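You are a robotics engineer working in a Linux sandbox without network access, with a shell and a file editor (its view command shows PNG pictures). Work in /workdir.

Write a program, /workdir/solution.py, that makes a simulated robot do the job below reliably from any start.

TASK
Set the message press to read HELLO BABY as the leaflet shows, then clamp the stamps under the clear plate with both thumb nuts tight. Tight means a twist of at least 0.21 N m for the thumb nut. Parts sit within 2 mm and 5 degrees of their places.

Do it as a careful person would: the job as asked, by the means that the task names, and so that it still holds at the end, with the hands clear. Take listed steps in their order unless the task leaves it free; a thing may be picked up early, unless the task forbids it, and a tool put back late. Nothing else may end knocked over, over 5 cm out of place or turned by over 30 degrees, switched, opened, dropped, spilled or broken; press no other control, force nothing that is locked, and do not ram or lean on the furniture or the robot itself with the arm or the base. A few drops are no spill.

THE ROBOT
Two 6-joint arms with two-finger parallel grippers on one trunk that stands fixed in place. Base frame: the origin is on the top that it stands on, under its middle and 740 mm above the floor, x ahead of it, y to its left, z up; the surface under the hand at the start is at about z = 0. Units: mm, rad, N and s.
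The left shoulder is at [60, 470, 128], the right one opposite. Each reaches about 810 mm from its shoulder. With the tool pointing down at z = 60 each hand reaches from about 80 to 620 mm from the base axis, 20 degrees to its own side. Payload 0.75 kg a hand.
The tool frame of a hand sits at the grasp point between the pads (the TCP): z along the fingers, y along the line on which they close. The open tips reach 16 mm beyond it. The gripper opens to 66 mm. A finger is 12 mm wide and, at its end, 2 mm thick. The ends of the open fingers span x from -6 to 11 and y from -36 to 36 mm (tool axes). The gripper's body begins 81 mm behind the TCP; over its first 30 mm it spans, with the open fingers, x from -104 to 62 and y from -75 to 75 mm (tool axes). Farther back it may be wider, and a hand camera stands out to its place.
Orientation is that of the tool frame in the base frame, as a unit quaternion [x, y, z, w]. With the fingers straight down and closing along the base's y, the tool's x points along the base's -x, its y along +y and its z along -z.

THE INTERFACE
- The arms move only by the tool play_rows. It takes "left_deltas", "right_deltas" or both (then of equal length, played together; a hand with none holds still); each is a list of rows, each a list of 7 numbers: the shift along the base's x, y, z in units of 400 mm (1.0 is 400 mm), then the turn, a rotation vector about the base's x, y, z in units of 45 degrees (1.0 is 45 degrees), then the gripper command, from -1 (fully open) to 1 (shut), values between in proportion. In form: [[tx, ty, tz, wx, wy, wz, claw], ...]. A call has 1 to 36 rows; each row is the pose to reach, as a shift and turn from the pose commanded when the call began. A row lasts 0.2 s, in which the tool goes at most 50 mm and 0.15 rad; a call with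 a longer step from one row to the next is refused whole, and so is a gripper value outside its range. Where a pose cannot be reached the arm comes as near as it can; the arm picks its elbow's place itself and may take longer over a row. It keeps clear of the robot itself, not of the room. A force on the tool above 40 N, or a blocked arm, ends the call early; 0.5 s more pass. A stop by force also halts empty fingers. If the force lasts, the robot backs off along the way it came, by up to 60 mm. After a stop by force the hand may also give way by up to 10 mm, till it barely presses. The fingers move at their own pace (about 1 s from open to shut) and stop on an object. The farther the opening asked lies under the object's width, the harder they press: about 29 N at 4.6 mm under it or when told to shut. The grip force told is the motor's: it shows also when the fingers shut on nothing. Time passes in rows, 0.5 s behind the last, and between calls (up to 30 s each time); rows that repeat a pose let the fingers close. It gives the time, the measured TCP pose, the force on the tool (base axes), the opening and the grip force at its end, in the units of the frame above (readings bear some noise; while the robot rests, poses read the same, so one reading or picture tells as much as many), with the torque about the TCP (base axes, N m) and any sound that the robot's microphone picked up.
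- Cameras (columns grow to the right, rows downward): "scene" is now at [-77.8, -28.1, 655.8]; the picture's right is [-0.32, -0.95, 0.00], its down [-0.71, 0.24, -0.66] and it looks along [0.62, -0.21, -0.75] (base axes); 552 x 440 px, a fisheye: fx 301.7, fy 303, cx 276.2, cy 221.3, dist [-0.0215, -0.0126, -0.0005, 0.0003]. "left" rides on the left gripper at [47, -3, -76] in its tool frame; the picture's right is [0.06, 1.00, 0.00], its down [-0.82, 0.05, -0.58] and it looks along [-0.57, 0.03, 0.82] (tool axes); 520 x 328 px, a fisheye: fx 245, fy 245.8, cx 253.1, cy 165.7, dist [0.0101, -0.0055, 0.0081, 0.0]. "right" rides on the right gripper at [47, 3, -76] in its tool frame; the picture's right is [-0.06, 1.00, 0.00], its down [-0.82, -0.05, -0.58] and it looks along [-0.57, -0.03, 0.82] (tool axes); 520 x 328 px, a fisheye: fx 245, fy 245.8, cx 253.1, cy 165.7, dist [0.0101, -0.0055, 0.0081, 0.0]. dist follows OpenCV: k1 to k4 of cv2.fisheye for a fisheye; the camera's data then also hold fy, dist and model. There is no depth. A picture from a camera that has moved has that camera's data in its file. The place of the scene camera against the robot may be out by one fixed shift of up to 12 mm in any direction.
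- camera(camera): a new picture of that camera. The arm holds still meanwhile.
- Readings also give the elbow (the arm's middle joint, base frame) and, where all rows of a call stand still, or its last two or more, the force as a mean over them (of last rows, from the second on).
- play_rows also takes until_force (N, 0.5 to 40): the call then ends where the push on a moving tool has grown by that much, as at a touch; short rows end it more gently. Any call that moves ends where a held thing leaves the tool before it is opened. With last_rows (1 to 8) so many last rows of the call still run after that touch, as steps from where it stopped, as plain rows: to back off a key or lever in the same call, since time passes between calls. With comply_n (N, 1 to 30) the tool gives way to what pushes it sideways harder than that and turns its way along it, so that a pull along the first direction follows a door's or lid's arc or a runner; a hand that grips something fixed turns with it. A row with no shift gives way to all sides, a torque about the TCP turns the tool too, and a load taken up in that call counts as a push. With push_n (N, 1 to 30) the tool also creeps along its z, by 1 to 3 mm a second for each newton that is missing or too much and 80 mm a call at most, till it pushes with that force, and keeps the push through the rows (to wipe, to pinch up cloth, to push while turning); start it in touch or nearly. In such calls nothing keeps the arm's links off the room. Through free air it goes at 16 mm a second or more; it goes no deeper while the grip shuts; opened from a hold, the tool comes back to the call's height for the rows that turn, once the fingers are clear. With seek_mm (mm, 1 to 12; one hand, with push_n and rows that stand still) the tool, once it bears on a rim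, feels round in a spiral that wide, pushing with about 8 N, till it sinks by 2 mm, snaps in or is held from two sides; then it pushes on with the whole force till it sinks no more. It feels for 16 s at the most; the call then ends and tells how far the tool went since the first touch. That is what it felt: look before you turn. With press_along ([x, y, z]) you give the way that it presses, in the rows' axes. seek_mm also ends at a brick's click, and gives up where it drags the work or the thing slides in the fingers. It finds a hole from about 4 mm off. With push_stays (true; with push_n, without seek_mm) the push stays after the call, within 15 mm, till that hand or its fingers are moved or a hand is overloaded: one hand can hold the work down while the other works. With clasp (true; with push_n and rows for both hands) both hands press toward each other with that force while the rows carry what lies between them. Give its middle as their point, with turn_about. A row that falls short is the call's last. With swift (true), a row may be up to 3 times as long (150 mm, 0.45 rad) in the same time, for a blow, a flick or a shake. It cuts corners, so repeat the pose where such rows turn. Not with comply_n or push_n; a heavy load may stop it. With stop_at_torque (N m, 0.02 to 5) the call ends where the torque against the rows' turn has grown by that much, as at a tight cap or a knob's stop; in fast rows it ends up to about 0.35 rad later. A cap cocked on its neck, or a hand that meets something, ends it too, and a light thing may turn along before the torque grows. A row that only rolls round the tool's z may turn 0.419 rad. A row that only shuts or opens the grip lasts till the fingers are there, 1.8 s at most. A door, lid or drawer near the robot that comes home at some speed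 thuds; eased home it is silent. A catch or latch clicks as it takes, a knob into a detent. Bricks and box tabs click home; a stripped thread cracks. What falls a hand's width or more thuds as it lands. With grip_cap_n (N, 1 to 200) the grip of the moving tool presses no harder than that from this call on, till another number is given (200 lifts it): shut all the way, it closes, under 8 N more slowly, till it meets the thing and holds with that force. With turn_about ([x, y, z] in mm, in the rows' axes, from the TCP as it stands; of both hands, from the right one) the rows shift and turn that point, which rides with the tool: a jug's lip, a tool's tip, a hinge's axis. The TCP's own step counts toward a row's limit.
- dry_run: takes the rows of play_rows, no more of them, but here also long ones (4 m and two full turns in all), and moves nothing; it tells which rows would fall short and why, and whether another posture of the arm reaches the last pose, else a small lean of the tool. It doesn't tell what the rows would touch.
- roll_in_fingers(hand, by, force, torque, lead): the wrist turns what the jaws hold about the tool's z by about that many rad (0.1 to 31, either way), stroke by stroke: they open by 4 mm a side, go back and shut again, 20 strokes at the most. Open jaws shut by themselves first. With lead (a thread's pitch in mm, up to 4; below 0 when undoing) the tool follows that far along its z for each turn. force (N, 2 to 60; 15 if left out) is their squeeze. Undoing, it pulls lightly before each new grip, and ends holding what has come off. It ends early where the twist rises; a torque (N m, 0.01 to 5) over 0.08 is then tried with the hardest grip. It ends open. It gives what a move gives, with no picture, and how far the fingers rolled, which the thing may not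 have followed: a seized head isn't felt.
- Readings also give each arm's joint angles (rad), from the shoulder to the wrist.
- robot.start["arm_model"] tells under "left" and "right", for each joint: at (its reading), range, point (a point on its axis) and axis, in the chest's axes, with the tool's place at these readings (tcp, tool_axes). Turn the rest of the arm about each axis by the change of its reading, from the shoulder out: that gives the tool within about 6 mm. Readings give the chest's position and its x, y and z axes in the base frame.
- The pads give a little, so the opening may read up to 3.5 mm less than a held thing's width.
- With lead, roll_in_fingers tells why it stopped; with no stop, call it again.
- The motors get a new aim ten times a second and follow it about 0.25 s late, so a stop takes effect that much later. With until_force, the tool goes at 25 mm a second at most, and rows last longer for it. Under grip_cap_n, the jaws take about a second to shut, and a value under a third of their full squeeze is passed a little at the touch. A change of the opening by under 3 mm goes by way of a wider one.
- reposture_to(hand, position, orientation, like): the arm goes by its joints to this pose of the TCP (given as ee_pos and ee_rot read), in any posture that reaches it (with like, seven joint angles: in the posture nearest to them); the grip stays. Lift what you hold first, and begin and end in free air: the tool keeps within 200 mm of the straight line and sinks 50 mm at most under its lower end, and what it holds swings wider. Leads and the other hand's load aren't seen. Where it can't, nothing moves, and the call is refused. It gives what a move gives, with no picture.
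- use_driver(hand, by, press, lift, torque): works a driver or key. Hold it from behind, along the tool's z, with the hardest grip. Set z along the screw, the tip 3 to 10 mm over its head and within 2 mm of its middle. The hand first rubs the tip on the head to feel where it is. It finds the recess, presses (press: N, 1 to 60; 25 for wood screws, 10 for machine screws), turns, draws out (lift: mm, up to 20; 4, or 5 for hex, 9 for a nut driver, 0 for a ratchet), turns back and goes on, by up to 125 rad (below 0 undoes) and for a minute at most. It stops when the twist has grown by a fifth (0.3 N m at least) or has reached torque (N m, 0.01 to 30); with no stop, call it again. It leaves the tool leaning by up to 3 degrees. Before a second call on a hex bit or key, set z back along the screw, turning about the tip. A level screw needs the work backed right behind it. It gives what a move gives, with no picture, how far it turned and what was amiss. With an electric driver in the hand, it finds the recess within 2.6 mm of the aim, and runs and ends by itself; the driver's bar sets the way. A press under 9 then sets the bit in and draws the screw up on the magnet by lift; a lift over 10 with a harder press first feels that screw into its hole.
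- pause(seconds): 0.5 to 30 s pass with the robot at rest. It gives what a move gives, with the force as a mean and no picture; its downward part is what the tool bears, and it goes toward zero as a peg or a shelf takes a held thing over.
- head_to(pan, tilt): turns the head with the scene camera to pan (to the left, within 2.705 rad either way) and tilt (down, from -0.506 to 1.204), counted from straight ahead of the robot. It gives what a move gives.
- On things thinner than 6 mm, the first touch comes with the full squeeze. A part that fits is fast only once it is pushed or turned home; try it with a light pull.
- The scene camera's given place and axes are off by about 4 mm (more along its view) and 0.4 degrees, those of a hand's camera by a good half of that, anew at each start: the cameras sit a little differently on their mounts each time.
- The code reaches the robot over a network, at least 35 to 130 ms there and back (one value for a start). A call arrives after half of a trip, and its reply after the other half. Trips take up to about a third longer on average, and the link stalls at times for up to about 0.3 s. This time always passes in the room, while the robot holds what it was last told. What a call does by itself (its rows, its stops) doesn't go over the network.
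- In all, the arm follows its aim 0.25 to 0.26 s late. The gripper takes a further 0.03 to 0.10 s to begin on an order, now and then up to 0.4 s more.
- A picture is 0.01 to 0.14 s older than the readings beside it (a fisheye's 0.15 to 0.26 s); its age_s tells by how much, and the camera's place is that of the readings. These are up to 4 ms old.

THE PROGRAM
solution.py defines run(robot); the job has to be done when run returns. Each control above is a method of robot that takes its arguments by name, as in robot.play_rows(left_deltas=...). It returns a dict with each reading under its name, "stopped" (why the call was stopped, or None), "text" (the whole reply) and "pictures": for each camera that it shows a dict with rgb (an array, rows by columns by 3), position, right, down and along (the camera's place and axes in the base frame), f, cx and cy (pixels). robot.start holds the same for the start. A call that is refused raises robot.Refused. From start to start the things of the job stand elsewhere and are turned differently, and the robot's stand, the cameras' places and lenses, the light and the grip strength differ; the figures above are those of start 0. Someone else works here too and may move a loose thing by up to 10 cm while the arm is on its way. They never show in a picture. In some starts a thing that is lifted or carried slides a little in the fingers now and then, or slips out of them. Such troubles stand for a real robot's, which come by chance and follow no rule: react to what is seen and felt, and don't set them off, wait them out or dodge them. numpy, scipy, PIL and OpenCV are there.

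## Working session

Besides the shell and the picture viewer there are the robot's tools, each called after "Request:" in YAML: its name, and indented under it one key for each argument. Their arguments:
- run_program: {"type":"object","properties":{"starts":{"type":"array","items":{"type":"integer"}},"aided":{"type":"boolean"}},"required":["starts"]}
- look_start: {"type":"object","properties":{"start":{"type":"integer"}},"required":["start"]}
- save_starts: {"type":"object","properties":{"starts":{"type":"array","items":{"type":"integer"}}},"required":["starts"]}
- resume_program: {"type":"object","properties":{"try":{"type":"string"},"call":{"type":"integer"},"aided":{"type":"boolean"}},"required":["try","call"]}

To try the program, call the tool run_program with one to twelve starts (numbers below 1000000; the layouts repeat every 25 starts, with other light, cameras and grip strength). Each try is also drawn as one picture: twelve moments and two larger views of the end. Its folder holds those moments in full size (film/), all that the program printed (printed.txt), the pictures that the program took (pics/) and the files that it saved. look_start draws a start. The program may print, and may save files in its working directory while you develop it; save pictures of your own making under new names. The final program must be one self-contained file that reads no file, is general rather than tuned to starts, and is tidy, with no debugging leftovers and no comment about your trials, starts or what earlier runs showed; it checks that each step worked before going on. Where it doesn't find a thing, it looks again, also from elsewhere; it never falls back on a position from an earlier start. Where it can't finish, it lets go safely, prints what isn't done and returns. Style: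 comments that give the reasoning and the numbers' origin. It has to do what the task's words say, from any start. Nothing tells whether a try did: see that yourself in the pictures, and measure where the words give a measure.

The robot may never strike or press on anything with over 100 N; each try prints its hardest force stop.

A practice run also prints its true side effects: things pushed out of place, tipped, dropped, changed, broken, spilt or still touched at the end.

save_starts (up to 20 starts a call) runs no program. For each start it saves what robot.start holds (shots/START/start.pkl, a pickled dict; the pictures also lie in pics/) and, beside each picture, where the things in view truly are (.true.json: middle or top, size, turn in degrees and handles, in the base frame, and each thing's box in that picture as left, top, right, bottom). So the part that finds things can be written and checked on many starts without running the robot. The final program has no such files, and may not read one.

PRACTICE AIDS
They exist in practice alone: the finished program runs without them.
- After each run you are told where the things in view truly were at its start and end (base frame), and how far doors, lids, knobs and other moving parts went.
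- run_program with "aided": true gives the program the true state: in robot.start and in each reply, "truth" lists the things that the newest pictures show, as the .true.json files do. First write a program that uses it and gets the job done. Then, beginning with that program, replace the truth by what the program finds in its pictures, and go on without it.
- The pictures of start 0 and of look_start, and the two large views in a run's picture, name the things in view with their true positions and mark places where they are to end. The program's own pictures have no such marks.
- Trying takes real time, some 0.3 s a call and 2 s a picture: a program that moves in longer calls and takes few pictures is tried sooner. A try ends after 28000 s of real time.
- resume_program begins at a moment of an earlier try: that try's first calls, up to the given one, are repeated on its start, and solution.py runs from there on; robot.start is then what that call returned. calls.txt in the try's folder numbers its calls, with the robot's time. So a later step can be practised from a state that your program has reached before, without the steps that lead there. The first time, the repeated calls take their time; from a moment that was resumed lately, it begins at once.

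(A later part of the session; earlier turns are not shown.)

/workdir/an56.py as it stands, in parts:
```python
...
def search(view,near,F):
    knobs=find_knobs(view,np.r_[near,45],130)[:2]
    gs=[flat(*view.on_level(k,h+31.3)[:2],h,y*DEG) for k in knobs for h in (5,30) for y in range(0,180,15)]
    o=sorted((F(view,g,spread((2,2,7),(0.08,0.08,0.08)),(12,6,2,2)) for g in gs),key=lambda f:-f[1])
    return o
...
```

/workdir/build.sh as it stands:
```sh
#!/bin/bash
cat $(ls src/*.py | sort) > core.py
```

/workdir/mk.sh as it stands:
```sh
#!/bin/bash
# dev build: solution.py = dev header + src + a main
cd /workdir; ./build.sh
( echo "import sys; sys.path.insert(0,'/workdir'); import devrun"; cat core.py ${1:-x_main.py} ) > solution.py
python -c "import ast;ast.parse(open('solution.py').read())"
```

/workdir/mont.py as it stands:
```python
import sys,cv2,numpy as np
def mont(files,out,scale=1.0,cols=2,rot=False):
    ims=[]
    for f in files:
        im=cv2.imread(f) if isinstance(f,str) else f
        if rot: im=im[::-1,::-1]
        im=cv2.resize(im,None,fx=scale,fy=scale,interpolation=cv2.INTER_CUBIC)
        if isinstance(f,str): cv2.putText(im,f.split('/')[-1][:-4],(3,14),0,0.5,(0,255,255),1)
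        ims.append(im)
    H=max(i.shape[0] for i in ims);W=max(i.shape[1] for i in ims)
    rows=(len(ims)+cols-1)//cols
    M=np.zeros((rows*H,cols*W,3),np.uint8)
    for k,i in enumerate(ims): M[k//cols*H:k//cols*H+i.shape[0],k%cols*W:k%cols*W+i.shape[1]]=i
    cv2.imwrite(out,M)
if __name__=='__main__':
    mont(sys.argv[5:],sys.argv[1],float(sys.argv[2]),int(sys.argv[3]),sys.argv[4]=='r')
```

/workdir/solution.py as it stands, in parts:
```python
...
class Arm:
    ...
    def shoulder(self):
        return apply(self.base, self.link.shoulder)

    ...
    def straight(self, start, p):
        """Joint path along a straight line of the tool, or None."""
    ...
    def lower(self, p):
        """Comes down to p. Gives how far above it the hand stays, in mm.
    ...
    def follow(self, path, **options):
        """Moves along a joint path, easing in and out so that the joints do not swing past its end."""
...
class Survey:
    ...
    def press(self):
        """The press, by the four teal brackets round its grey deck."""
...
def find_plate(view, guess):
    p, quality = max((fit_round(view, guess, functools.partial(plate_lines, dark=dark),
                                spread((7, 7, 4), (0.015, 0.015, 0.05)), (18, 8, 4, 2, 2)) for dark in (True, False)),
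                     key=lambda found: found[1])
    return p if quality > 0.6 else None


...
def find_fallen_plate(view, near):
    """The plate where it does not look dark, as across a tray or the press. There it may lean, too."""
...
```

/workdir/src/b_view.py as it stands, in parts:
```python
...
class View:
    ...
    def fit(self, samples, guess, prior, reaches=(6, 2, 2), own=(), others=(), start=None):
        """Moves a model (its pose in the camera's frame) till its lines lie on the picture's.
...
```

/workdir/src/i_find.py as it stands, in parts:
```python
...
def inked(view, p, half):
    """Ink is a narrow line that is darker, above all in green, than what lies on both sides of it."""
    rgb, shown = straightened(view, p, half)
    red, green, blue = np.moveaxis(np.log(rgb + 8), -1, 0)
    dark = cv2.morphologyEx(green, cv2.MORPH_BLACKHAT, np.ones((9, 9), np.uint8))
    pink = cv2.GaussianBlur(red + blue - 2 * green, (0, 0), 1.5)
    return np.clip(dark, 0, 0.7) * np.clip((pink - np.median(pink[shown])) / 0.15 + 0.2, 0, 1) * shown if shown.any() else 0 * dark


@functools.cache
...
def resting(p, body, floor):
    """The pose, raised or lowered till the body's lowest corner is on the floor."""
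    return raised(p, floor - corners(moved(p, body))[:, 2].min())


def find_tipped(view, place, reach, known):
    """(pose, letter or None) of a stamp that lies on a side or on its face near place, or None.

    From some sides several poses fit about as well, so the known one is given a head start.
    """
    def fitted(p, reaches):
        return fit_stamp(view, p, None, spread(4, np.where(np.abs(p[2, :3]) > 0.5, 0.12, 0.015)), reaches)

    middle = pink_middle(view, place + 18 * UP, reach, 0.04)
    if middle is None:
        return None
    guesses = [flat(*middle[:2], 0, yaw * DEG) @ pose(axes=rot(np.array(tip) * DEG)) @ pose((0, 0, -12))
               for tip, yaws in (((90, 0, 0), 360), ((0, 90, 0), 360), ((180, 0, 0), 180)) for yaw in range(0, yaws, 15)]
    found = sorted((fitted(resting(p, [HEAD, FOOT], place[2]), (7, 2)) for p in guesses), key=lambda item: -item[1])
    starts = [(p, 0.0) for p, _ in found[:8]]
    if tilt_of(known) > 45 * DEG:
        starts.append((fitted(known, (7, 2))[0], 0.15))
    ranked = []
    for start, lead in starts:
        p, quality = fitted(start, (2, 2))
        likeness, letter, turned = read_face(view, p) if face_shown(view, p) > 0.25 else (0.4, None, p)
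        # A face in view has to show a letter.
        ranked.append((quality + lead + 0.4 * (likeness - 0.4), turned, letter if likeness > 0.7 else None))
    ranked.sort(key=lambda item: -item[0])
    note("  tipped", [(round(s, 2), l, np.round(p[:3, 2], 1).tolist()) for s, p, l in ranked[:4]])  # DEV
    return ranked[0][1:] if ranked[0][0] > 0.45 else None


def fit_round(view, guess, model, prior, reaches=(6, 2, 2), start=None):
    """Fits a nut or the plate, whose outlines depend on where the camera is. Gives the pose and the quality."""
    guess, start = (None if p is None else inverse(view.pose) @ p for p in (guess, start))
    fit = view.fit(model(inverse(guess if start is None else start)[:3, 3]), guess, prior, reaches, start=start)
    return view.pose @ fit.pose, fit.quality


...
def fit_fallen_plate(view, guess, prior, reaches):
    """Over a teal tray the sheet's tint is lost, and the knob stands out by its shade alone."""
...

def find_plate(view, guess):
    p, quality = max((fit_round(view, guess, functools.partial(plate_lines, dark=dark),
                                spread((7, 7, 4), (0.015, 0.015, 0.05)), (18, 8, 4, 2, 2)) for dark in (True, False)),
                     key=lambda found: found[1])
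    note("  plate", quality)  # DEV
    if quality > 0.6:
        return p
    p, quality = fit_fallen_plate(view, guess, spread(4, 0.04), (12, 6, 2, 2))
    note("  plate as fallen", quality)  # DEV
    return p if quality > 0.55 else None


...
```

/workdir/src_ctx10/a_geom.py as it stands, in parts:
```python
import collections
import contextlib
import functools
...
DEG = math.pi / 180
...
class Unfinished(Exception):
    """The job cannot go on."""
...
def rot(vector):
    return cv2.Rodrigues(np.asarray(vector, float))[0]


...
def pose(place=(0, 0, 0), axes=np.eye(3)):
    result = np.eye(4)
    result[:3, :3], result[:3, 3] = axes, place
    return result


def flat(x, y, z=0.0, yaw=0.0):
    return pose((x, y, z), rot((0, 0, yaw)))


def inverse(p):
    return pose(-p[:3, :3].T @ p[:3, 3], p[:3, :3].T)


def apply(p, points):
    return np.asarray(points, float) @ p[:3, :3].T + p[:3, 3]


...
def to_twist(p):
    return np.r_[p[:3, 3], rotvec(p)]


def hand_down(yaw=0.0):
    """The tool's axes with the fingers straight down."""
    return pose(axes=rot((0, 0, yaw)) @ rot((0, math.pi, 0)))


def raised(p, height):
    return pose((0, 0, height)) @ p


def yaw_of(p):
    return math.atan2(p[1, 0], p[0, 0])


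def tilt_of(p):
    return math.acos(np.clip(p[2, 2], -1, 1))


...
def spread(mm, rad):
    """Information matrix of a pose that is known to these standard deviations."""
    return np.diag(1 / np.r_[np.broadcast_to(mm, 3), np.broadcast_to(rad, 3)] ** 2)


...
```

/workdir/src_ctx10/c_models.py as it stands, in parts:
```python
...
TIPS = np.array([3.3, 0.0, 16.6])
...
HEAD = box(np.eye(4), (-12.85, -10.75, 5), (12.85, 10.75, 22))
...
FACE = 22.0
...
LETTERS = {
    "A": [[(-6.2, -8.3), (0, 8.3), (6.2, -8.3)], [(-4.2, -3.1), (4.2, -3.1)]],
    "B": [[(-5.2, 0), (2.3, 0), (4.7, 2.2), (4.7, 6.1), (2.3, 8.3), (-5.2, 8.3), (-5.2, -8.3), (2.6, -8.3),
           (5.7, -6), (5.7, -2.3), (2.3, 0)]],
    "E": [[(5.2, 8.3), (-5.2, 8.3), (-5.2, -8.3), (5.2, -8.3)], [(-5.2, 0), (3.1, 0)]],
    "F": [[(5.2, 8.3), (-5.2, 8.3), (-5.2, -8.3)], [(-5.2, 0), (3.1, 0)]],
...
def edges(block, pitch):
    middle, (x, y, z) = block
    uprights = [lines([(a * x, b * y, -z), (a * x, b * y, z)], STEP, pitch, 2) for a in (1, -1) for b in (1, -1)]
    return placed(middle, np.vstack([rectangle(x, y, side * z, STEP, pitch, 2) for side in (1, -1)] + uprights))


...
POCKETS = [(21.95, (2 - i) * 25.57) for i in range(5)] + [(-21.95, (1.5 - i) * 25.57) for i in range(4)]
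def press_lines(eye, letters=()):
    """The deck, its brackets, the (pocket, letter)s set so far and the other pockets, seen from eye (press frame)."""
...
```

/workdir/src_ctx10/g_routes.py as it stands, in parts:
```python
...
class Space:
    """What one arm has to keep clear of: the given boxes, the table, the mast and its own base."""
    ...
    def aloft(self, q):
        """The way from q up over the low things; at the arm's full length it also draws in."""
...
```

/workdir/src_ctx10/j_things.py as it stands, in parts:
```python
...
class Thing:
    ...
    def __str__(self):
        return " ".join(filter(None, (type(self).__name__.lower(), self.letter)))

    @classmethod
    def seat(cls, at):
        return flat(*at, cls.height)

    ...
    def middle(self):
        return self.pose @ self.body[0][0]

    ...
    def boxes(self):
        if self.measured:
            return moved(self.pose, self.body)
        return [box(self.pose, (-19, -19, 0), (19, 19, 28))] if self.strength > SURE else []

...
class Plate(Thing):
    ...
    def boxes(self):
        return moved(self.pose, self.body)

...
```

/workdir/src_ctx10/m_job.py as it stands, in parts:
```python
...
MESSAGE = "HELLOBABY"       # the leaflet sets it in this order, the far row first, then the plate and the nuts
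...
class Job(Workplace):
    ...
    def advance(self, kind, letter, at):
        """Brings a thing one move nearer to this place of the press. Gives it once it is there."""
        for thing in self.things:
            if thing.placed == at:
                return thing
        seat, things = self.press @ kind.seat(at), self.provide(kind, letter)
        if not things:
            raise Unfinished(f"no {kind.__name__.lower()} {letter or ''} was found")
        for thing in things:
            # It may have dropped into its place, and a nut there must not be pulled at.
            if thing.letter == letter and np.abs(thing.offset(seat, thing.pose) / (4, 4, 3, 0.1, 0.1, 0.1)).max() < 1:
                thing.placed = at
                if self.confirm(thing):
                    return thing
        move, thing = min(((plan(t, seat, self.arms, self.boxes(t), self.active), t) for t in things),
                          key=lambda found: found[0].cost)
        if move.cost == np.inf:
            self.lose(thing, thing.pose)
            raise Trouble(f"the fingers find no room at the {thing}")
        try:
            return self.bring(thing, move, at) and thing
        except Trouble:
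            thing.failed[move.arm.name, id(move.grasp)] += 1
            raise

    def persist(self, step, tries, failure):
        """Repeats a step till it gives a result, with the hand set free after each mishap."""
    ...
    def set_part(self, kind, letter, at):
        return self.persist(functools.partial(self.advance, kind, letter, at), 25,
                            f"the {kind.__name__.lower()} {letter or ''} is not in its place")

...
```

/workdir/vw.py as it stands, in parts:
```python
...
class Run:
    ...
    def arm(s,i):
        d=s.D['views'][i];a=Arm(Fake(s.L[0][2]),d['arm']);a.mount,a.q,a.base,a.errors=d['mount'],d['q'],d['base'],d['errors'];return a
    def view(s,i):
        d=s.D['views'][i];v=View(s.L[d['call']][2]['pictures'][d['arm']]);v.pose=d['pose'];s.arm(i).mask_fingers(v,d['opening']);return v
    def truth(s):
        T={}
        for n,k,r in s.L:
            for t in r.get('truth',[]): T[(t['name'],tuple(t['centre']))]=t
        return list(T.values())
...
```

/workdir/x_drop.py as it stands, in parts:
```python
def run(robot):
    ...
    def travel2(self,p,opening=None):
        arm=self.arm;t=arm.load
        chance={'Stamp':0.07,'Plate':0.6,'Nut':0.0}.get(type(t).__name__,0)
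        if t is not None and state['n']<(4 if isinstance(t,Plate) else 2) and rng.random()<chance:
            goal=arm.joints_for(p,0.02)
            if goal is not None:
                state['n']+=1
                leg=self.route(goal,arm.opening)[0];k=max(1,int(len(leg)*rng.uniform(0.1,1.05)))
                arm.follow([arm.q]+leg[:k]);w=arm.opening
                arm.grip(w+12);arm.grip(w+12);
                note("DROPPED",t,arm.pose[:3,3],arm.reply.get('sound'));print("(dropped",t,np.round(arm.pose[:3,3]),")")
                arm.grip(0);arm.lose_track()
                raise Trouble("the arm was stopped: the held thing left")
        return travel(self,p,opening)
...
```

```bash
cd /workdir && sed -i 's/^import contextlib$/import contextlib\nimport copy/' src/a_geom.py && python - <<'EOF'
p='src/m_job.py';s=open(p).read()
s=s.replace('''raise Unfinished(f"no {kind.__name__.lower()} {letter or ''} was found")''','''raise Unfinished(f"no {kind.named(letter)} was found")''')
s=s.replace('''        return self.persist(functools.partial(self.advance, kind, letter, at), 25,
                            f"the {kind.__name__.lower()} {letter or ''} is not in its place")''','''        step = functools.partial(self.advance, kind, letter, at)
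        return self.persist(step, 25, f"the {kind.named(letter)} is not in its place")''')
open(p,'w').write(s)
p='src/j_things.py';s=open(p).read()
s=s.replace('''        return " ".join(filter(None, (type(self).__name__.lower(), self.letter)))
''','''        return self.named(self.letter)

    @classmethod
    def named(cls, letter):
        return f"{cls.__name__.lower()} {letter or ''}".strip()
''')
open(p,'w').write(s)
EOF
./final.sh; awk 'length>120 {print FILENAME": "FNR": "length": "$0}' solution.py; cp final_020.py solution.py
cat > an57.py <<'EOF'
from vw import *
import time
msgs=[];core.note=lambda *a:msgs.append(a)
def show(p): return None if p is None else 'knob %s yaw %5.1f tilt %4.1f'%(np.round(apply(p,(0,0,28)),1),(yaw_of(p)/DEG+90)%180,tilt_of(p)/DEG)
for run,near in (('022_start51',(316,82)),('023_start62',(289,105)),('024_start63',(304,-21))):
    R=Run(run);print(run,[t for t in R.truth() if 'plate' in t['name']][-1], R.press[:2,3])
    t=time.process_time();p0=find_fallen_plate(R.view(0),flat(*near));print(' first',show(p0),msgs[-1],'%.1fs'%(time.process_time()-t))
    p=p0
    for i in range(1,6):
        msgs.clear();v=R.view(i)
        q=find_plate(v,p);print(' ',i,show(q),[(m[0],round(m[1],2)) for m in msgs]);p=p if q is None else q
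        msgs.clear();q=find_fallen_plate(v,flat(*near));print('      search',show(q),round(msgs[-1][1],2))
EOF
python an57.py
```

```text
2064 solution.py
solution.py: 405: 121:     return [np.array([(0.967 * up, -0.972 * right, FACE) for right, up in stroke]) for stroke in LETTERS.get(letter, ())]
solution.py: 968: 121:         place = self.arm.link.shoulder * (1, 1, 0) + (radius * math.cos(direction), radius * math.sin(direction), height)
solution.py: 1091: 122:             fit = view.fit(press_lines(inverse(start)[:3, 3]), guess, np.linalg.inv(4 * doubt), (8, 4, 2, 2), start=start)
solution.py: 1134: 131:     return np.clip(dark, 0, 0.7) * np.clip((pink - np.median(pink[shown])) / 0.15 + 0.2, 0, 1) * shown if shown.any() else 0 * dark
solution.py: 1238: 121:                for tip, yaws in (((90, 0, 0), 360), ((0, 90, 0), 360), ((180, 0, 0), 180)) for yaw in range(0, yaws, 15)]
solution.py: 1264: 121:     p, quality = max((fit_round(view, flat(*middle[:2], place[2], yaw * DEG), nut_lines, spread(3, (0.015, 0.015, 0.15)),
solution.py: 1322: 125:     return pose((0, 0, height)) @ hand_down(yaw * DEG) @ pose(axes=rot((0, pitch * DEG, 0))) @ pose((aside, 0, depth) - TIPS)
solution.py: 1505: 121:     return [np.eye(4)] + [resting(pose(axes=rot(np.array(tip) * DEG)) @ inverse(HEAD[0]), thing.body, 0) for tip in tips]
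solution.py: 1821: 125:         arm.follow([arm.q] + (arm.straight(arm.q, raised(arm.pose, 35)) or Space(arm, self.boxes()).aloft(arm.q) or [arm.q]))
022_start51 {'name': 'clamp plate', 'centre': [300.0, 85.0, 38.0], 'size': [198.0, 78.0, 35.0], 'yaw': -46.0, 'tilt': 9, 'foot_top_z': [15.0, 62.0]} [ 302.32 -132.77]
 first knob [312.1  83.3  50.6] yaw 133.5 tilt  8.0 ('  fallen plate', 0.718178601693406, 48) 1.6s
  1 knob [311.8  84.   51. ] yaw 133.6 tilt  8.5 [('  plate', 0.5), ('  plate as fallen', 0.74)]
      search knob [311.7  84.1  51.7] yaw 133.6 tilt  8.6 0.74
  2 knob [312.   82.6  50. ] yaw 133.6 tilt  8.3 [('  plate', 0.46), ('  plate as fallen', 0.68)]
      search knob [312.   82.6  50. ] yaw 133.5 tilt  8.0 0.67
  3 knob [311.3  84.   51. ] yaw 133.2 tilt  9.3 [('  plate', 0.48), ('  plate as fallen', 0.72)]
      search knob [310.7  84.9  52.3] yaw 133.0 tilt  9.1 0.71
  4 knob [311.3  83.5  50.1] yaw 133.4 tilt  8.8 [('  plate', 0.44), ('  plate as fallen', 0.66)]
      search knob [310.6  83.9  49.8] yaw 133.3 tilt  8.4 0.67
  5 knob [311.1  83.8  49.2] yaw 133.5 tilt  8.7 [('  plate', 0.43), ('  plate as fallen', 0.74)]
      search knob [311.1  83.7  49.3] yaw 133.6 tilt  8.7 0.74
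023_start62 {'name': 'clamp plate', 'centre': [294.0, 102.0, 39.0], 'size': [198.0, 78.0, 35.0], 'yaw': 106.0, 'tilt': 9, 'foot_top_z': [15.0, 62.0]} [ 302.89 -123.56]
 first knob [301.7 108.3  48. ] yaw 105.0 tilt  9.1 ('  fallen plate', 0.7562604765909717, 48) 1.6s
  1 knob [302.4 108.5  47.8] yaw 104.9 tilt  9.6 [('  plate', 0.45), ('  plate as fallen', 0.74)]
      search knob [302.4 108.5  47.7] yaw 104.9 tilt  9.5 0.74
  2 knob [303.2 107.8  48. ] yaw 105.1 tilt  8.8 [('  plate', 0.46), ('  plate as fallen', 0.7)]
      search knob [303.1 107.5  46.3] yaw 104.2 tilt  5.3 0.61
  3 knob [302.4 109.6  49. ] yaw 105.3 tilt  9.4 [('  plate', 0.49), ('  plate as fallen', 0.69)]
      search knob [301.8 110.7  50.6] yaw 105.7 tilt  9.8 0.68
  4 knob [302.3 109.3  48.4] yaw 105.4 tilt  9.9 [('  plate', 0.47), ('  plate as fallen', 0.75)]
      search knob [302.2 109.3  48.3] yaw 105.4 tilt  9.8 0.76
  5 knob [303.5 109.1  47.7] yaw 105.1 tilt  9.7 [('  plate', 0.48), ('  plate as fallen', 0.7)]
      search knob [303.5 109.1  47.7] yaw 105.1 tilt  9.6 0.69
024_start63 {'name': 'clamp plate', 'centre': [294.0, -30.0, 51.0], 'size': [198.0, 78.0, 35.0], 'yaw': 90.0, 'tilt': 0, 'foot_top_z': [34.0, 69.0]} [298.94 -21.74]
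 first knob [298.1 -22.2  62.3] yaw  89.6 tilt  0.7 ('  fallen plate', 0.7485565160399292, 24) 1.0s
  1 knob [298.  -26.9  74. ] yaw  89.7 tilt  0.9 [('  plate', 0.75)]
      search knob [297.8 -21.9  63.1] yaw  89.8 tilt  1.0 0.77
  2 knob [298.3 -21.1  62.3] yaw  89.7 tilt  0.4 [('  plate', 0.79)]
      search knob [298.3 -20.7  61.8] yaw  89.8 tilt  0.6 0.88
  3 knob [299.7 -23.8  74.9] yaw  90.1 tilt  0.1 [('  plate', 0.78)]
      search knob [297.9 -21.   61.9] yaw  90.1 tilt  0.6 0.74
  4 knob [297.6 -21.7  61. ] yaw  89.9 tilt  0.4 [('  plate', 0.77)]
      search knob [297.7 -21.6  60.8] yaw  89.9 tilt  0.5 0.85
  5 knob [297.7 -21.   61.7] yaw  90.1 tilt  0.3 [('  plate', 0.77)]
      search knob [297.7 -21.   61.7] yaw  90.1 tilt  0.2 0.85
```

```bash
cd /workdir && grep -h -B1 "seated? plate" runs/01[5-9]*/notes.txt runs/021*/notes.txt | grep -v '^--' | paste - - | cut -c1-150 | awk '{$1="";$2="";$3="";print}' | head -80; cat src/h_calibrate.py | sed -n 55,96p
```

```text
   measure plate [-0.02 -0.19 0.16 5.19 -0.39 1.75] [c251 v89 t471] seated? plate None [-0.02 -0.19 0.16 5.19 -0.39 1.75]
   measure plate [-0.07 -0.35 0.21 -5.67 -4.29 -5.03] [c237 v95 t406] seated? plate None [-0.07 -0.35 0.21 -5.67 -4.29 -5.03]
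   measure plate [-0.04 -0.44 -0.14 2.89 -3.76 -2.67] [c258 v96 t443] seated? plate None [-0.04 -0.44 -0.14 2.89 -3.76 -2.67]
   measure plate [-0.48 -0.06 0.04 3.16 3.4 2.78] [c238 v97 t378] seated? plate None [-0.48 -0.06 0.04 3.16 3.4 2.78]
   measure plate [-0.18 -0.63 -0.18 -2.48 1.11 0.63] [c274 v102 t472] seated? plate None [-0.18 -0.63 -0.18 -2.48 1.11 0.63]
   measure plate [-0.24 -0.25 -0.07 -0.01 2.13 -2.77] [c254 v97 t435] seated? plate None [-0.24 -0.25 -0.07 -0.01 2.13 -2.77]
   measure plate [ 0.08 0.72 -0.15 -3.91 -2.02 5.86] [c229 v88 t398] seated? plate None [ 0.08 0.72 -0.15 -3.91 -2.02 5.86]
   measure plate [ 0.12 0.34 0.05 2.49 -0.56 1.29] [c239 v89 t411] seated? plate None [-0.12 -0.34 0.05 -2.49 0.56 1.29]
   measure plate [-0.64 0.46 0.35 -5.48 -4.56 -1.34] [c259 v99 t468] seated? plate None [-0.64 0.46 0.35 -5.48 -4.56 -1.34]
   measure plate [ -1.46 -1.29 5.57 -19.58 -5.43 -7.98] [c348 v133 t627] seated? plate None [ -1.46 -1.29 5.57 -19.58 -5.43 -7
   measure plate [ 0.46 0.94 -0.71 1.29 -9.77 0.46] [c350 v134 t629] seated? plate None [ 0.46 0.94 -0.71 1.29 -9.77 0.46]
   measure plate [-0.02 -0.61 -0.06 -0.61 -6.13 0.67] [c232 v85 t386] seated? plate None [-0.02 -0.61 -0.06 -0.61 -6.13 0.67]
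   measure plate [ 0.05 0.55 0.23 2.64 -0.3 -5.27] [c247 v91 t439] seated? plate None [ 0.05 0.55 0.23 2.64 -0.3 -5.27]
   measure plate [ 0.18 -0.35 0.3 3.06 7.66 -6.52] [c263 v98 t450] seated? plate None [ 0.18 -0.35 0.3 3.06 7.66 -6.52]
   measure plate [-0.19 -0.7 0.22 2.57 -4.1 -0.72] [c242 v91 t418] seated? plate None [-0.19 -0.7 0.22 2.57 -4.1 -0.72]
   measure plate [ 0.6 -0.08 0.39 0.46 4.01 -1.96] [c264 v92 t508] seated? plate None [ 0.6 -0.08 0.39 0.46 4.01 -1.96]
   measure plate [ -0.16 -0.51 3.23 -30.05 52.26 -1.4 ] [c299 v121 t480] seated? plate None [ -0.16 -0.51 3.23 -30.05 52.26 -1
   measure plate [ -0.09 -0.39 3.14 -27.45 47.05 -1.56] [c301 v122 t483] seated? plate None [ -0.09 -0.39 3.14 -27.45 47.05 -1
   measure plate [-0.12 -2.12 9.1 -6.03 17.57 -1.47] [c303 v123 t487] seated? plate None [-0.12 -2.12 9.1 -6.03 17.57 -1.47]
   measure plate [ 0.14 -0.8 -0.01 1.96 -0.19 -1.23] [c320 v130 t509] seated? plate None [ 0.14 -0.8 -0.01 1.96 -0.19 -1.23]
   plate 0.89 [c291 v102 t481] seated? plate [ 0.44 -0.09 0.21 0.81 1.34 -0.99]
   plate 0.82 [c290 v104 t488] seated? plate [-0.1 -0.43 0.08 2.15 3.73 -1.27]
   plate 0.76 [c432 v129 t818] seated? plate [ -1.74 -2.45 6.94 -13.64 -6.08 -5.55]
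   plate 0.7 [c434 v130 t820] seated? plate [ -0.21 0.26 -1.07 -2.39 -10.33 5.73]
   plate 0.75 [c436 v131 t823] seated? plate [ -2.13 -4.36 7.89 -20.59 -2.24 -4.86]
   plate 0.76 [c438 v132 t828] seated? plate [ -1.05 -0.28 -0.39 -0.62 -11.72 1.55]
   plate 0.91 [c292 v112 t437] seated? plate [-0.04 0.88 0.08 -6.33 10.67 -0.44]
   plate 0.88 [c260 v88 t472] seated? plate [ 0.1 -0.57 0.16 -0.71 -3.97 -4.85]
   plate 0.89 [c335 v115 t583] seated? plate [ 0.39 0.11 0.06 -0.17 -4.6 5.34]
   plate 0.88 [c243 v90 t409] seated? plate [ 0.02 -0.78 0.03 -1.88 1.47 2.45]
   plate 0.88 [c279 v102 t456] seated? plate [-0.24 0.23 -0.21 -1.3 7.63 -1.95]
   plate 0.88 [c300 v112 t437] seated? plate [ 0.26 -0.15 -0.19 -1.49 -0.79 6.57]
   plate 0.77 [c275 v98 t441] seated? plate [ 0.04 -0.46 -0.03 -3.06 5.05 -1.21]
   plate 0.72 [c272 v101 t435] seated? plate [ 0.32 -0.86 -0.09 3.66 10.6 1.76]
   plate 0.83 [c266 v94 t463] seated? plate [ 0.03 -0.49 0. -1.09 1.68 -4.75]
   plate 0.75 [c341 v119 t532] seated? plate [ 2.6 1.45 6.77 -2.09 0.52 0.43]
   plate 0.78 [c344 v120 t543] seated? plate [ 1.07 0.76 -0.01 -4.48 2.67 1.72]
   plate 0.84 [c346 v121 t545] seated? plate [ 0.12 -0.3 2.26 -7.93 19.71 -0.69]
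   plate 0.81 [c348 v122 t551] seated? plate [ 0.52 0.52 0.05 -10.2 -4.48 0.41]
   plate 0.83 [c292 v100 t502] seated? plate [ 0.2 -0.39 -0.12 3.97 0.77 -3.92]
   plate 0.77 [c323 v105 t506] seated? plate [ -1.58 -1.97 5.47 -8.89 -10.49 -2.88]
   plate 0.75 [c325 v106 t509] seated? plate [-0.61 -0.14 -0.53 0.14 -1.21 0.04]
   plate 0.73 [c327 v107 t511] seated? plate [ -2.33 -3.24 7.93 7.83 -11.5 1.34]
   plate 0.76 [c329 v108 t517] seated? plate [ -1.15 -0.36 -0.13 1.97 -10.49 -0.34]
   plate 0.8 [c323 v106 t518] seated? plate [-0.15 0.14 0.34 -3.02 -5.98 2.37]
   plate 0.91 [c285 v94 t498] seated? plate [ 0.56 -0.54 0.18 0.68 2.06 1.45]
   plate 0.85 [c287 v100 t454] seated? plate [-0.22 -0.51 0.05 0.5 -4.67 4.69]
   plate 0.84 [c304 v107 t498] seated? plate [ 0.52 -0.47 0.02 -0.76 -2.67 4. ]
   plate 0.86 [c248 v87 t385] seated? plate [ 0.8 -0.81 -0.16 0.71 6.19 0.96]
   plate 0.74 [c317 v116 t486] seated? plate [ 0.41 0.68 -0.01 -2.63 12.64 2.48]
   plate 0.79 [c266 v95 t437] seated? plate [ 0.53 0.27 -0.16 -4.43 2.42 1.33]
   plate 0.88 [c390 v118 t642] seated? plate [ 0.5 -0.23 -0.09 4.15 2.76 -2.93]
   plate 0.84 [c324 v108 t527] seated? plate [ 0.52 0.48 0.05 0.96 -1.12 2.86]
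   plate 0.86 [c433 v129 t731] seated? plate [ 0.23 -0.82 -0.12 1.54 2.41 -2.64]
   plate 0.85 [c300 v98 t492] seated? plate [ 0.51 -0.52 -0.02 1.67 -2.51 -2.36]
   plate 0.86 [c381 v120 t615] seated? plate [-0.19 -0.26 0.07 2.61 6.31 -0.65]
   plate 0.86 [c302 v102 t473] seated? plate [-0.2 0.28 0.09 -2.36 7.74 3.06]
   plate 0.82 [c376 v120 t580] seated? plate [ 0.57 -0.02 0.09 4.85 2.18 -0.68]
   plate 0.81 [c654 v209 t1123] seated? plate [-0.05 0.45 -0.19 -3.68 3.97 -3.9 ]
   plate 0.81 [c339 v116 t573] seated? plate [ 0.19 0.4 -0.32 -4.68 -15.23 1.79]
   plate 0.86 [c436 v130 t702] seated? plate [ 0.17 0.69 0.12 -2.43 -1.88 -0.7 ]
   plate 0.84 [c284 v95 t439] seated? plate [ 0.17 -0.72 -0.1 -0.51 0.68 2.5 ]
   plate 0.82 [c398 v120 t603] seated? plate [ 0.81 0.58 -0.04 -2.02 0.65 3.08]
        for q, fit in self.sightings:
            scatter = 4 * np.linalg.inv(fit.information + 1e-6 * np.eye(6)) + self.SCATTER
            miss = np.linalg.solve(np.linalg.cholesky(scatter), self.miss(values, q, fit.pose))
            parts.append(miss / (1 + miss @ miss / 40) ** 0.25)
        return np.concatenate(parts)

    def slopes(self, function):
        steps = np.array([function(self.values + 0.01 * step) for step in np.diag(self.WIDTHS)])
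        return (steps - function(self.values)).T / 0.01

    def add(self, view):
        """Finds the press in a picture, as far off as the values are still in doubt, and learns from it."""
        guess = inverse(view.pose) @ self.press
        slopes = self.slopes(lambda values: self.miss(values, self.arm.q, guess))
        doubt = slopes @ self.doubt @ slopes.T + 6 * self.SCATTER
        for seed in range(4):
            start = bracket_search(view, guess, doubt, seed)
            fit = view.fit(press_lines(inverse(start)[:3, 3]), guess, np.linalg.inv(4 * doubt), (8, 4, 2, 2), start=start)
            note("calibrate", self.arm.name, seed, fit.quality, fit.count, to_twist(inverse(guess) @ fit.pose))  # DEV
            if fit.quality > 0.55 and fit.count > 80:
                self.sightings.append((self.arm.q, fit))
                break
        for _ in range(6):
            slopes = self.slopes(self.misses)
            self.doubt = np.linalg.inv(slopes.T @ slopes)
            self.values = self.values - self.doubt @ slopes.T @ self.misses(self.values) * self.WIDTHS
        self.set(self.values)


def calibrate(arm, press, boxes):
    """Looks at the press with the hand turned and leaning in several ways, till five pictures fit well."""
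    calibration, side = Calibration(arm, press), math.copysign(1, arm.shoulder[1])
    for yaw, lean, depth in ((-80, 0, 135), (-170, 0, 110), (-110, 15, 100), (-40, 22, 100), (20, -10, 85),
                             (-135, 15, 130), (60, 10, 110), (-90, 0, 150), (0, 20, 140)):
        space = Space(arm, boxes)
        p = space.viewpoint(apply(press, (0, 10 * side, DECK)), depth, [side * yaw], (lean, lean + 14, lean + 28))
        if p is not None and len(calibration.sightings) < 5:
            space.travel(p, FULL_OPENING)
            calibration.add(arm.look())
    note("errors", arm.errors * 1e3, arm.base[:2, 3], arm.friction * 1e3)  # DEV
    if len(calibration.sightings) < 3:
        raise Trouble(f"the {arm.name} hand's camera does not find the press")
```

```bash
cd /workdir && cat > an58.py <<'EOF'
from vw import *
def show(p,q): return '%.2f knob %s yaw %5.1f tilt %4.1f'%(q,np.round(apply(p,(0,0,28)),1),(yaw_of(p)/DEG+90)%180,tilt_of(p)/DEG)
R=Run('024_start63');p0=find_fallen_plate(R.view(0),flat(304,-21))
for i in range(6):
    v=R.view(i)
    print(i,[show(*fit_round(v,p0,functools.partial(plate_lines,dark=dark),spread((7,7,4),(0.015,0.015,0.05)),(18,8,4,2,2))) for dark in (True,False)])
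EOF
python an58.py; grep -l "seated? plate \[ *-[12]\.[0-9]* *-[0-9.]* *[5-9]\." runs/*/notes.txt; ls runs/*/log.pkl
```

```text
0 ['0.77 knob [299.2 -26.4  72.5] yaw  89.8 tilt  1.3', '0.66 knob [298.1 -22.4  62.5] yaw  89.8 tilt  0.7']
1 ['0.75 knob [298.  -26.9  74. ] yaw  89.7 tilt  0.9', '0.67 knob [297.9 -22.1  63.4] yaw  89.8 tilt  0.9']
2 ['0.54 knob [294.8 -20.5  60.4] yaw  89.9 tilt  0.7', '0.79 knob [298.3 -21.   62.1] yaw  89.7 tilt  0.4']
3 ['0.79 knob [299.7 -23.8  74.9] yaw  90.1 tilt  0.1', '0.64 knob [297.9 -21.3  63.1] yaw  89.8 tilt  0.3']
4 ['0.49 knob [297.  -22.1  62.5] yaw  85.3 tilt  1.7', '0.77 knob [297.6 -21.6  60.9] yaw  89.9 tilt  0.4']
5 ['0.71 knob [297.7 -21.1  62.1] yaw  89.5 tilt  1.9', '0.76 knob [297.7 -21.   61.7] yaw  90.2 tilt  0.3']
runs/017_start35/notes.txt
runs/018_start60/notes.txt
runs/004_start0/log.pkl
runs/005_start4/log.pkl
runs/005_start6/log.pkl
runs/006_start3/log.pkl
runs/007_start7/log.pkl
runs/009_start28/log.pkl
runs/009_start3/log.pkl
runs/009_start53/log.pkl
runs/010_start28/log.pkl
runs/010_start3/log.pkl
runs/010_start53/log.pkl
runs/010_start7/log.pkl
runs/010_start78/log.pkl
runs/011_start0/log.pkl
runs/011_start1/log.pkl
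runs/011_start2/log.pkl
runs/011_start3/log.pkl
runs/011_start4/log.pkl
runs/011_start5/log.pkl
runs/011_start6/log.pkl
runs/011_start7/log.pkl
runs/011_start8/log.pkl
runs/012_start0/log.pkl
runs/012_start10/log.pkl
runs/012_start12/log.pkl
runs/012_start17/log.pkl
runs/012_start5/log.pkl
runs/012_start9/log.pkl
runs/014_start13/log.pkl
runs/022_start51/log.pkl
runs/023_start62/log.pkl
runs/024_start63/log.pkl
```

```bash
cd /workdir && cat > an59.py <<'EOF'
from vw import *
import glob,re
for d in sorted(glob.glob('runs/01[124]*/log.pkl')):
    run=d.split('/')[1]
    notes=open(f'runs/{run}/notes.txt').read().splitlines()
    idx=[int(re.search(r' v(\d+)',l).group(1)) for l in notes if re.search(r'(seated\?|measure|check).*plate',l)]
    ins=[int(re.search(r' v(\d+)',l).group(1)) for l in notes if 'MOVE plate' in l]
    nut=[int(re.search(r' v(\d+)',l).group(1)) for l in notes if 'MOVE nut' in l]
    if not ins or not nut: print(run,'no plate');continue
    R=Run(run);i=min(n for n in nut if n>ins[0]) if any(n>ins[0] for n in nut) else None
    if i is None: continue
    v=R.view(i);arm=R.arm(i)
    letters=list(zip(POCKETS,MESSAGE));g=inverse(v.pose)@R.press
    f=v.fit(press_lines(inverse(g)[:3,3],letters),g,spread(2.4,0.015),(6,2,2));seat=v.pose@f.pose@Plate.seat((0,0))
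    o=[]
    for dark in (True,False):
        p,q=fit_round(v,seat,functools.partial(plate_lines,dark=dark),spread((7,7,4),(0.015,0.015,0.05)),(18,8,4,2,2))
        o.append('%.2f %s'%(q,np.round(to_twist(inverse(seat)@p)*[1,1,1,1e3,1e3,1e3],1)))
    p,q=fit_fallen_plate(v,seat,spread(4,0.04),(12,6,2,2));o.append('%.2f %s'%(q,np.round(to_twist(inverse(seat)@p)*[1,1,1,1e3,1e3,1e3],1)))
    print(run,i,'press %.2f'%f.quality,*o,sep=' | ')
EOF
python an59.py
```

```text
Traceback (most recent call last):
  File "/workdir/an59.py", line 5, in <module>
    notes=open(f'runs/{run}/notes.txt').read().splitlines()
          ~~~~^^^^^^^^^^^^^^^^^^^^^^^^^
FileNotFoundError: [Errno 2] No such file or directory: 'runs/011_start0/notes.txt'
```

```bash
cd /workdir && ls -la runs/011_start0 runs/012_start0 runs/014_start13 | head -50; grep -n "plate" runs/011_start0/printed.txt | head -20 | cut -c1-200
```

```text
runs/011_start0:
total 4808
drwxr-xr-x   2 agent agent    4096 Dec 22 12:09 .
drwxr-xr-x 109 agent agent    4096 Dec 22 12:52 ..
-rw-r--r--   1 agent agent     131 Jan  1  1970 calls.txt
-rw-r--r--   1 agent agent  928353 Jan  1  1970 film.png
-rw-r--r--   1 agent agent 3975610 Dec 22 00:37 log.pkl
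-rw-r--r--   1 agent agent       0 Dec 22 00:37 printed.txt
-rw-r--r--   1 agent agent     466 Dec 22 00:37 solution.py

runs/012_start0:
total 17940
drwxr-xr-x   2 agent agent     4096 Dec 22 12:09 .
drwxr-xr-x 109 agent agent     4096 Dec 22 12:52 ..
-rw-r--r--   1 agent agent     1155 Jan  1  1970 calls.txt
-rw-r--r--   1 agent agent  1210231 Jan  1  1970 film.png
-rw-r--r--   1 agent agent 17063274 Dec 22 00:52 log.pkl
-rw-r--r--   1 agent agent     1961 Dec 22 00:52 notes.txt
-rw-r--r--   1 agent agent        0 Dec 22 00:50 printed.txt
-rw-r--r--   1 agent agent    53802 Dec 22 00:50 solution.py
-rw-r--r--   1 agent agent    16965 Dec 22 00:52 views.pkl

runs/014_start13:
total 32064
drwxr-xr-x   2 agent agent     4096 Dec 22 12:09 .
drwxr-xr-x 109 agent agent     4096 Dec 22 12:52 ..
-rw-r--r--   1 agent agent    13439 Jan  1  1970 calls.txt
-rw-r--r--   1 agent agent  2103506 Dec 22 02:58 check.pkl
-rw-r--r--   1 agent agent  1232788 Jan  1  1970 film.png
-rw-r--r--   1 agent agent 29319243 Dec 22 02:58 log.pkl
-rw-r--r--   1 agent agent    31822 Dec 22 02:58 notes.txt
-rw-r--r--   1 agent agent        0 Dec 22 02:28 printed.txt
-rw-r--r--   1 agent agent    92523 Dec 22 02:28 solution.py
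-rw-r--r--   1 agent agent    17436 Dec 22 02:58 views.pkl
```

```bash
cd /workdir && python - <<'EOF'
def sub(p,a,b):
    s=open(p).read();assert s.count(a)==1,(p,a,s.count(a));open(p,'w').write(s.replace(a,b))
sub('src/i_find.py','''def find_plate(view, guess):
    p, quality = max((fit_round(view, guess, functools.partial(plate_lines, dark=dark),
                                spread((7, 7, 4), (0.015, 0.015, 0.05)), (18, 8, 4, 2, 2)) for dark in (True, False)),
                     key=lambda found: found[1])
''','''def find_plate(view, guess):
    """The dark outline is tried on the table only; over the press it would settle on the deck's edges."""
    models = [plate_lines] + [functools.partial(plate_lines, dark=True)] * (guess[2, 3] < 10)
    prior = spread((7, 7, 4), (0.015, 0.015, 0.05))
    p, quality = max((fit_round(view, guess, model, prior, (18, 8, 4, 2, 2)) for model in models),
                     key=lambda found: found[1])
''')
sub('src/i_find.py','''    pink = cv2.GaussianBlur(red + blue - 2 * green, (0, 0), 1.5)
    return np.clip(dark, 0, 0.7) * np.clip((pink - np.median(pink[shown])) / 0.15 + 0.2, 0, 1) * shown if shown.any() else 0 * dark
''','''    pink = cv2.GaussianBlur(red + blue - 2 * green, (0, 0), 1.5)
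    pink -= np.median(pink[shown]) if shown.any() else 0
    return np.clip(dark, 0, 0.7) * np.clip(pink / 0.15 + 0.2, 0, 1) * shown
''')
sub('src/i_find.py','''    guesses = [flat(*middle[:2], 0, yaw * DEG) @ pose(axes=rot(np.array(tip) * DEG)) @ pose((0, 0, -12))
               for tip, yaws in (((90, 0, 0), 360), ((0, 90, 0), 360), ((180, 0, 0), 180)) for yaw in range(0, yaws, 15)]
''','''    tips = ((90, 0, 0), 360), ((0, 90, 0), 360), ((180, 0, 0), 180)
    guesses = [flat(*middle[:2], 0, yaw * DEG) @ pose(axes=rot(np.array(tip) * DEG)) @ pose((0, 0, -12))
               for tip, yaws in tips for yaw in range(0, yaws, 15)]
''')
sub('src/i_find.py','''    p, quality = max((fit_round(view, flat(*middle[:2], place[2], yaw * DEG), nut_lines, spread(3, (0.015, 0.015, 0.15)),
                                (8, 4, 2, 2)) for yaw in (0, 15, 30)), key=lambda found: found[1])
''','''    prior = spread(3, (0.015, 0.015, 0.15))
    p, quality = max((fit_round(view, flat(*middle[:2], place[2], yaw * DEG), nut_lines, prior, (8, 4, 2, 2))
                      for yaw in (0, 15, 30)), key=lambda found: found[1])
''')
sub('src/c_models.py','''    return [np.array([(0.967 * up, -0.972 * right, FACE) for right, up in stroke]) for stroke in LETTERS.get(letter, ())]
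''','''    return [np.array([(0.967 * up, -0.972 * right, FACE) for right, up in stroke])
            for stroke in LETTERS.get(letter, ())]
''')
sub('src/g_routes.py','''        place = self.arm.link.shoulder * (1, 1, 0) + (radius * math.cos(direction), radius * math.sin(direction), height)
''','''        place = apply(flat(*self.arm.link.shoulder[:2], height, direction), (radius, 0, 0))
''')
sub('src/h_calibrate.py','''            fit = view.fit(press_lines(inverse(start)[:3, 3]), guess, np.linalg.inv(4 * doubt), (8, 4, 2, 2), start=start)
''','''            model = press_lines(inverse(start)[:3, 3])
            fit = view.fit(model, guess, np.linalg.inv(4 * doubt), (8, 4, 2, 2), start=start)
''')
sub('src/j_things.py','''    return pose((0, 0, height)) @ hand_down(yaw * DEG) @ pose(axes=rot((0, pitch * DEG, 0))) @ pose((aside, 0, depth) - TIPS)
''','''    leaning = hand_down(yaw * DEG) @ pose(axes=rot((0, pitch * DEG, 0)))
    return pose((0, 0, height)) @ leaning @ pose((aside, 0, depth) - TIPS)
''')
sub('src/k_plan.py','''    return [np.eye(4)] + [resting(pose(axes=rot(np.array(tip) * DEG)) @ inverse(HEAD[0]), thing.body, 0) for tip in tips]
''','''    tipped = [pose(axes=rot(np.array(tip) * DEG)) @ inverse(HEAD[0]) for tip in tips]
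    return [np.eye(4)] + [resting(p, thing.body, 0) for p in tipped]
''')
sub('src/m_job.py','''        arm.follow([arm.q] + (arm.straight(arm.q, raised(arm.pose, 35)) or Space(arm, self.boxes()).aloft(arm.q) or [arm.q]))
''','''        up = arm.straight(arm.q, raised(arm.pose, 35)) or Space(arm, self.boxes()).aloft(arm.q)
        arm.follow([arm.q] + (up or [arm.q]))
''')
EOF
sed -n 28,137p src/a_geom.py | grep -n -A6 -E "def (flat|apply|pose)\b"; ./final.sh; awk 'length>120' solution.py; cp final_020.py solution.py; python an57.py | tail -14; python - <<'EOF'
from vw import *
print(apply(flat(60,470,150,0.3),(400,0,0)), np.array([60,470,0])+(400*math.cos(.3),400*math.sin(.3),150))
print([1]*(np.float64(3)<10))
EOF
```

```text
7:def pose(place=(0, 0, 0), axes=np.eye(3)):
8-    result = np.eye(4)
9-    result[:3, :3], result[:3, 3] = axes, place
10-    return result
11-
12-
13:def flat(x, y, z=0.0, yaw=0.0):
14-    return pose((x, y, z), rot((0, 0, yaw)))
15-
16-
17-def inverse(p):
18-    return pose(-p[:3, :3].T @ p[:3, 3], p[:3, :3].T)
19-
--
21:def apply(p, points):
22-    return np.asarray(points, float) @ p[:3, :3].T + p[:3, 3]
23-
24-
25-def from_twist(twist):
26-    return pose(twist[:3], rot(twist[3:]))
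27-
2074 solution.py
022_start51 {'name': 'clamp plate', 'centre': [300.0, 85.0, 38.0], 'size': [198.0, 78.0, 35.0], 'yaw': -46.0, 'tilt': 9, 'foot_top_z': [15.0, 62.0]} [ 302.32 -132.77]
 first knob [312.1  83.3  50.6] yaw 133.5 tilt  8.0 ('  fallen plate', 0.718178601693406, 48) 1.5s
[442.13 588.21 150.  ] [442.13 588.21 150.  ]Traceback (most recent call last):
  File "/workdir/an57.py", line 11, in <module>
    q=find_plate(v,p);print(' ',i,show(q),[(m[0],round(m[1],2)) for m in msgs]);p=p if q is None else q
  File "/workdir/core.py", line 1291, in find_plate
    models = [plate_lines] + [functools.partial(plate_lines, dark=True)] * (guess[2, 3] < 10)
                             ~~~~~~~~~~~~~~~~~~~~~~~~~~~~~~~~~~~~~~~~~~~~^~~~~~~~~~~~~~~~~~~~
TypeError: can't multiply sequence by non-int of type 'numpy.bool'
Traceback (most recent call last):
  File "<stdin>", line 3, in <module>
TypeError: can't multiply sequence by non-int of type 'numpy.bool'
```

```bash
cd /workdir && python - <<'EOF'
def sub(p,a,b):
    s=open(p).read();assert s.count(a)==1,(p,a,s.count(a));open(p,'w').write(s.replace(a,b))
sub('src/i_find.py','''    models = [plate_lines] + [functools.partial(plate_lines, dark=True)] * (guess[2, 3] < 10)
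''','''    models = [plate_lines, functools.partial(plate_lines, dark=True)] if guess[2, 3] < 10 else [plate_lines]
''')
EOF
./build.sh; python an57.py | tail -13; sed -i "s/chance={'Stamp':0.07,'Plate':0.6,'Nut':0.0}/chance={'Stamp':0.0,'Plate':0.6,'Nut':0.0}/" x_drop.py; ./mk.sh
```

```text
      search knob [303.5 109.1  47.7] yaw 105.1 tilt  9.6 0.69
024_start63 {'name': 'clamp plate', 'centre': [294.0, -30.0, 51.0], 'size': [198.0, 78.0, 35.0], 'yaw': 90.0, 'tilt': 0, 'foot_top_z': [34.0, 69.0]} [298.94 -21.74]
 first knob [298.1 -22.2  62.3] yaw  89.6 tilt  0.7 ('  fallen plate', 0.7485565160399292, 24) 0.6s
  1 knob [297.9 -22.1  63.4] yaw  89.8 tilt  0.9 [('  plate', 0.67)]
      search knob [297.8 -21.9  63.1] yaw  89.8 tilt  1.0 0.77
  2 knob [298.3 -21.   62.1] yaw  89.7 tilt  0.5 [('  plate', 0.79)]
      search knob [298.3 -20.7  61.8] yaw  89.8 tilt  0.6 0.88
  3 knob [297.9 -21.3  62.9] yaw  89.8 tilt  0.3 [('  plate', 0.64)]
      search knob [297.9 -21.   61.9] yaw  90.1 tilt  0.6 0.74
  4 knob [297.7 -21.6  60.9] yaw  89.9 tilt  0.4 [('  plate', 0.77)]
      search knob [297.7 -21.6  60.8] yaw  89.9 tilt  0.5 0.85
  5 knob [297.7 -21.   61.7] yaw  90.1 tilt  0.3 [('  plate', 0.76)]
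      search knob [297.7 -21.   61.7] yaw  90.1 tilt  0.2 0.85
```

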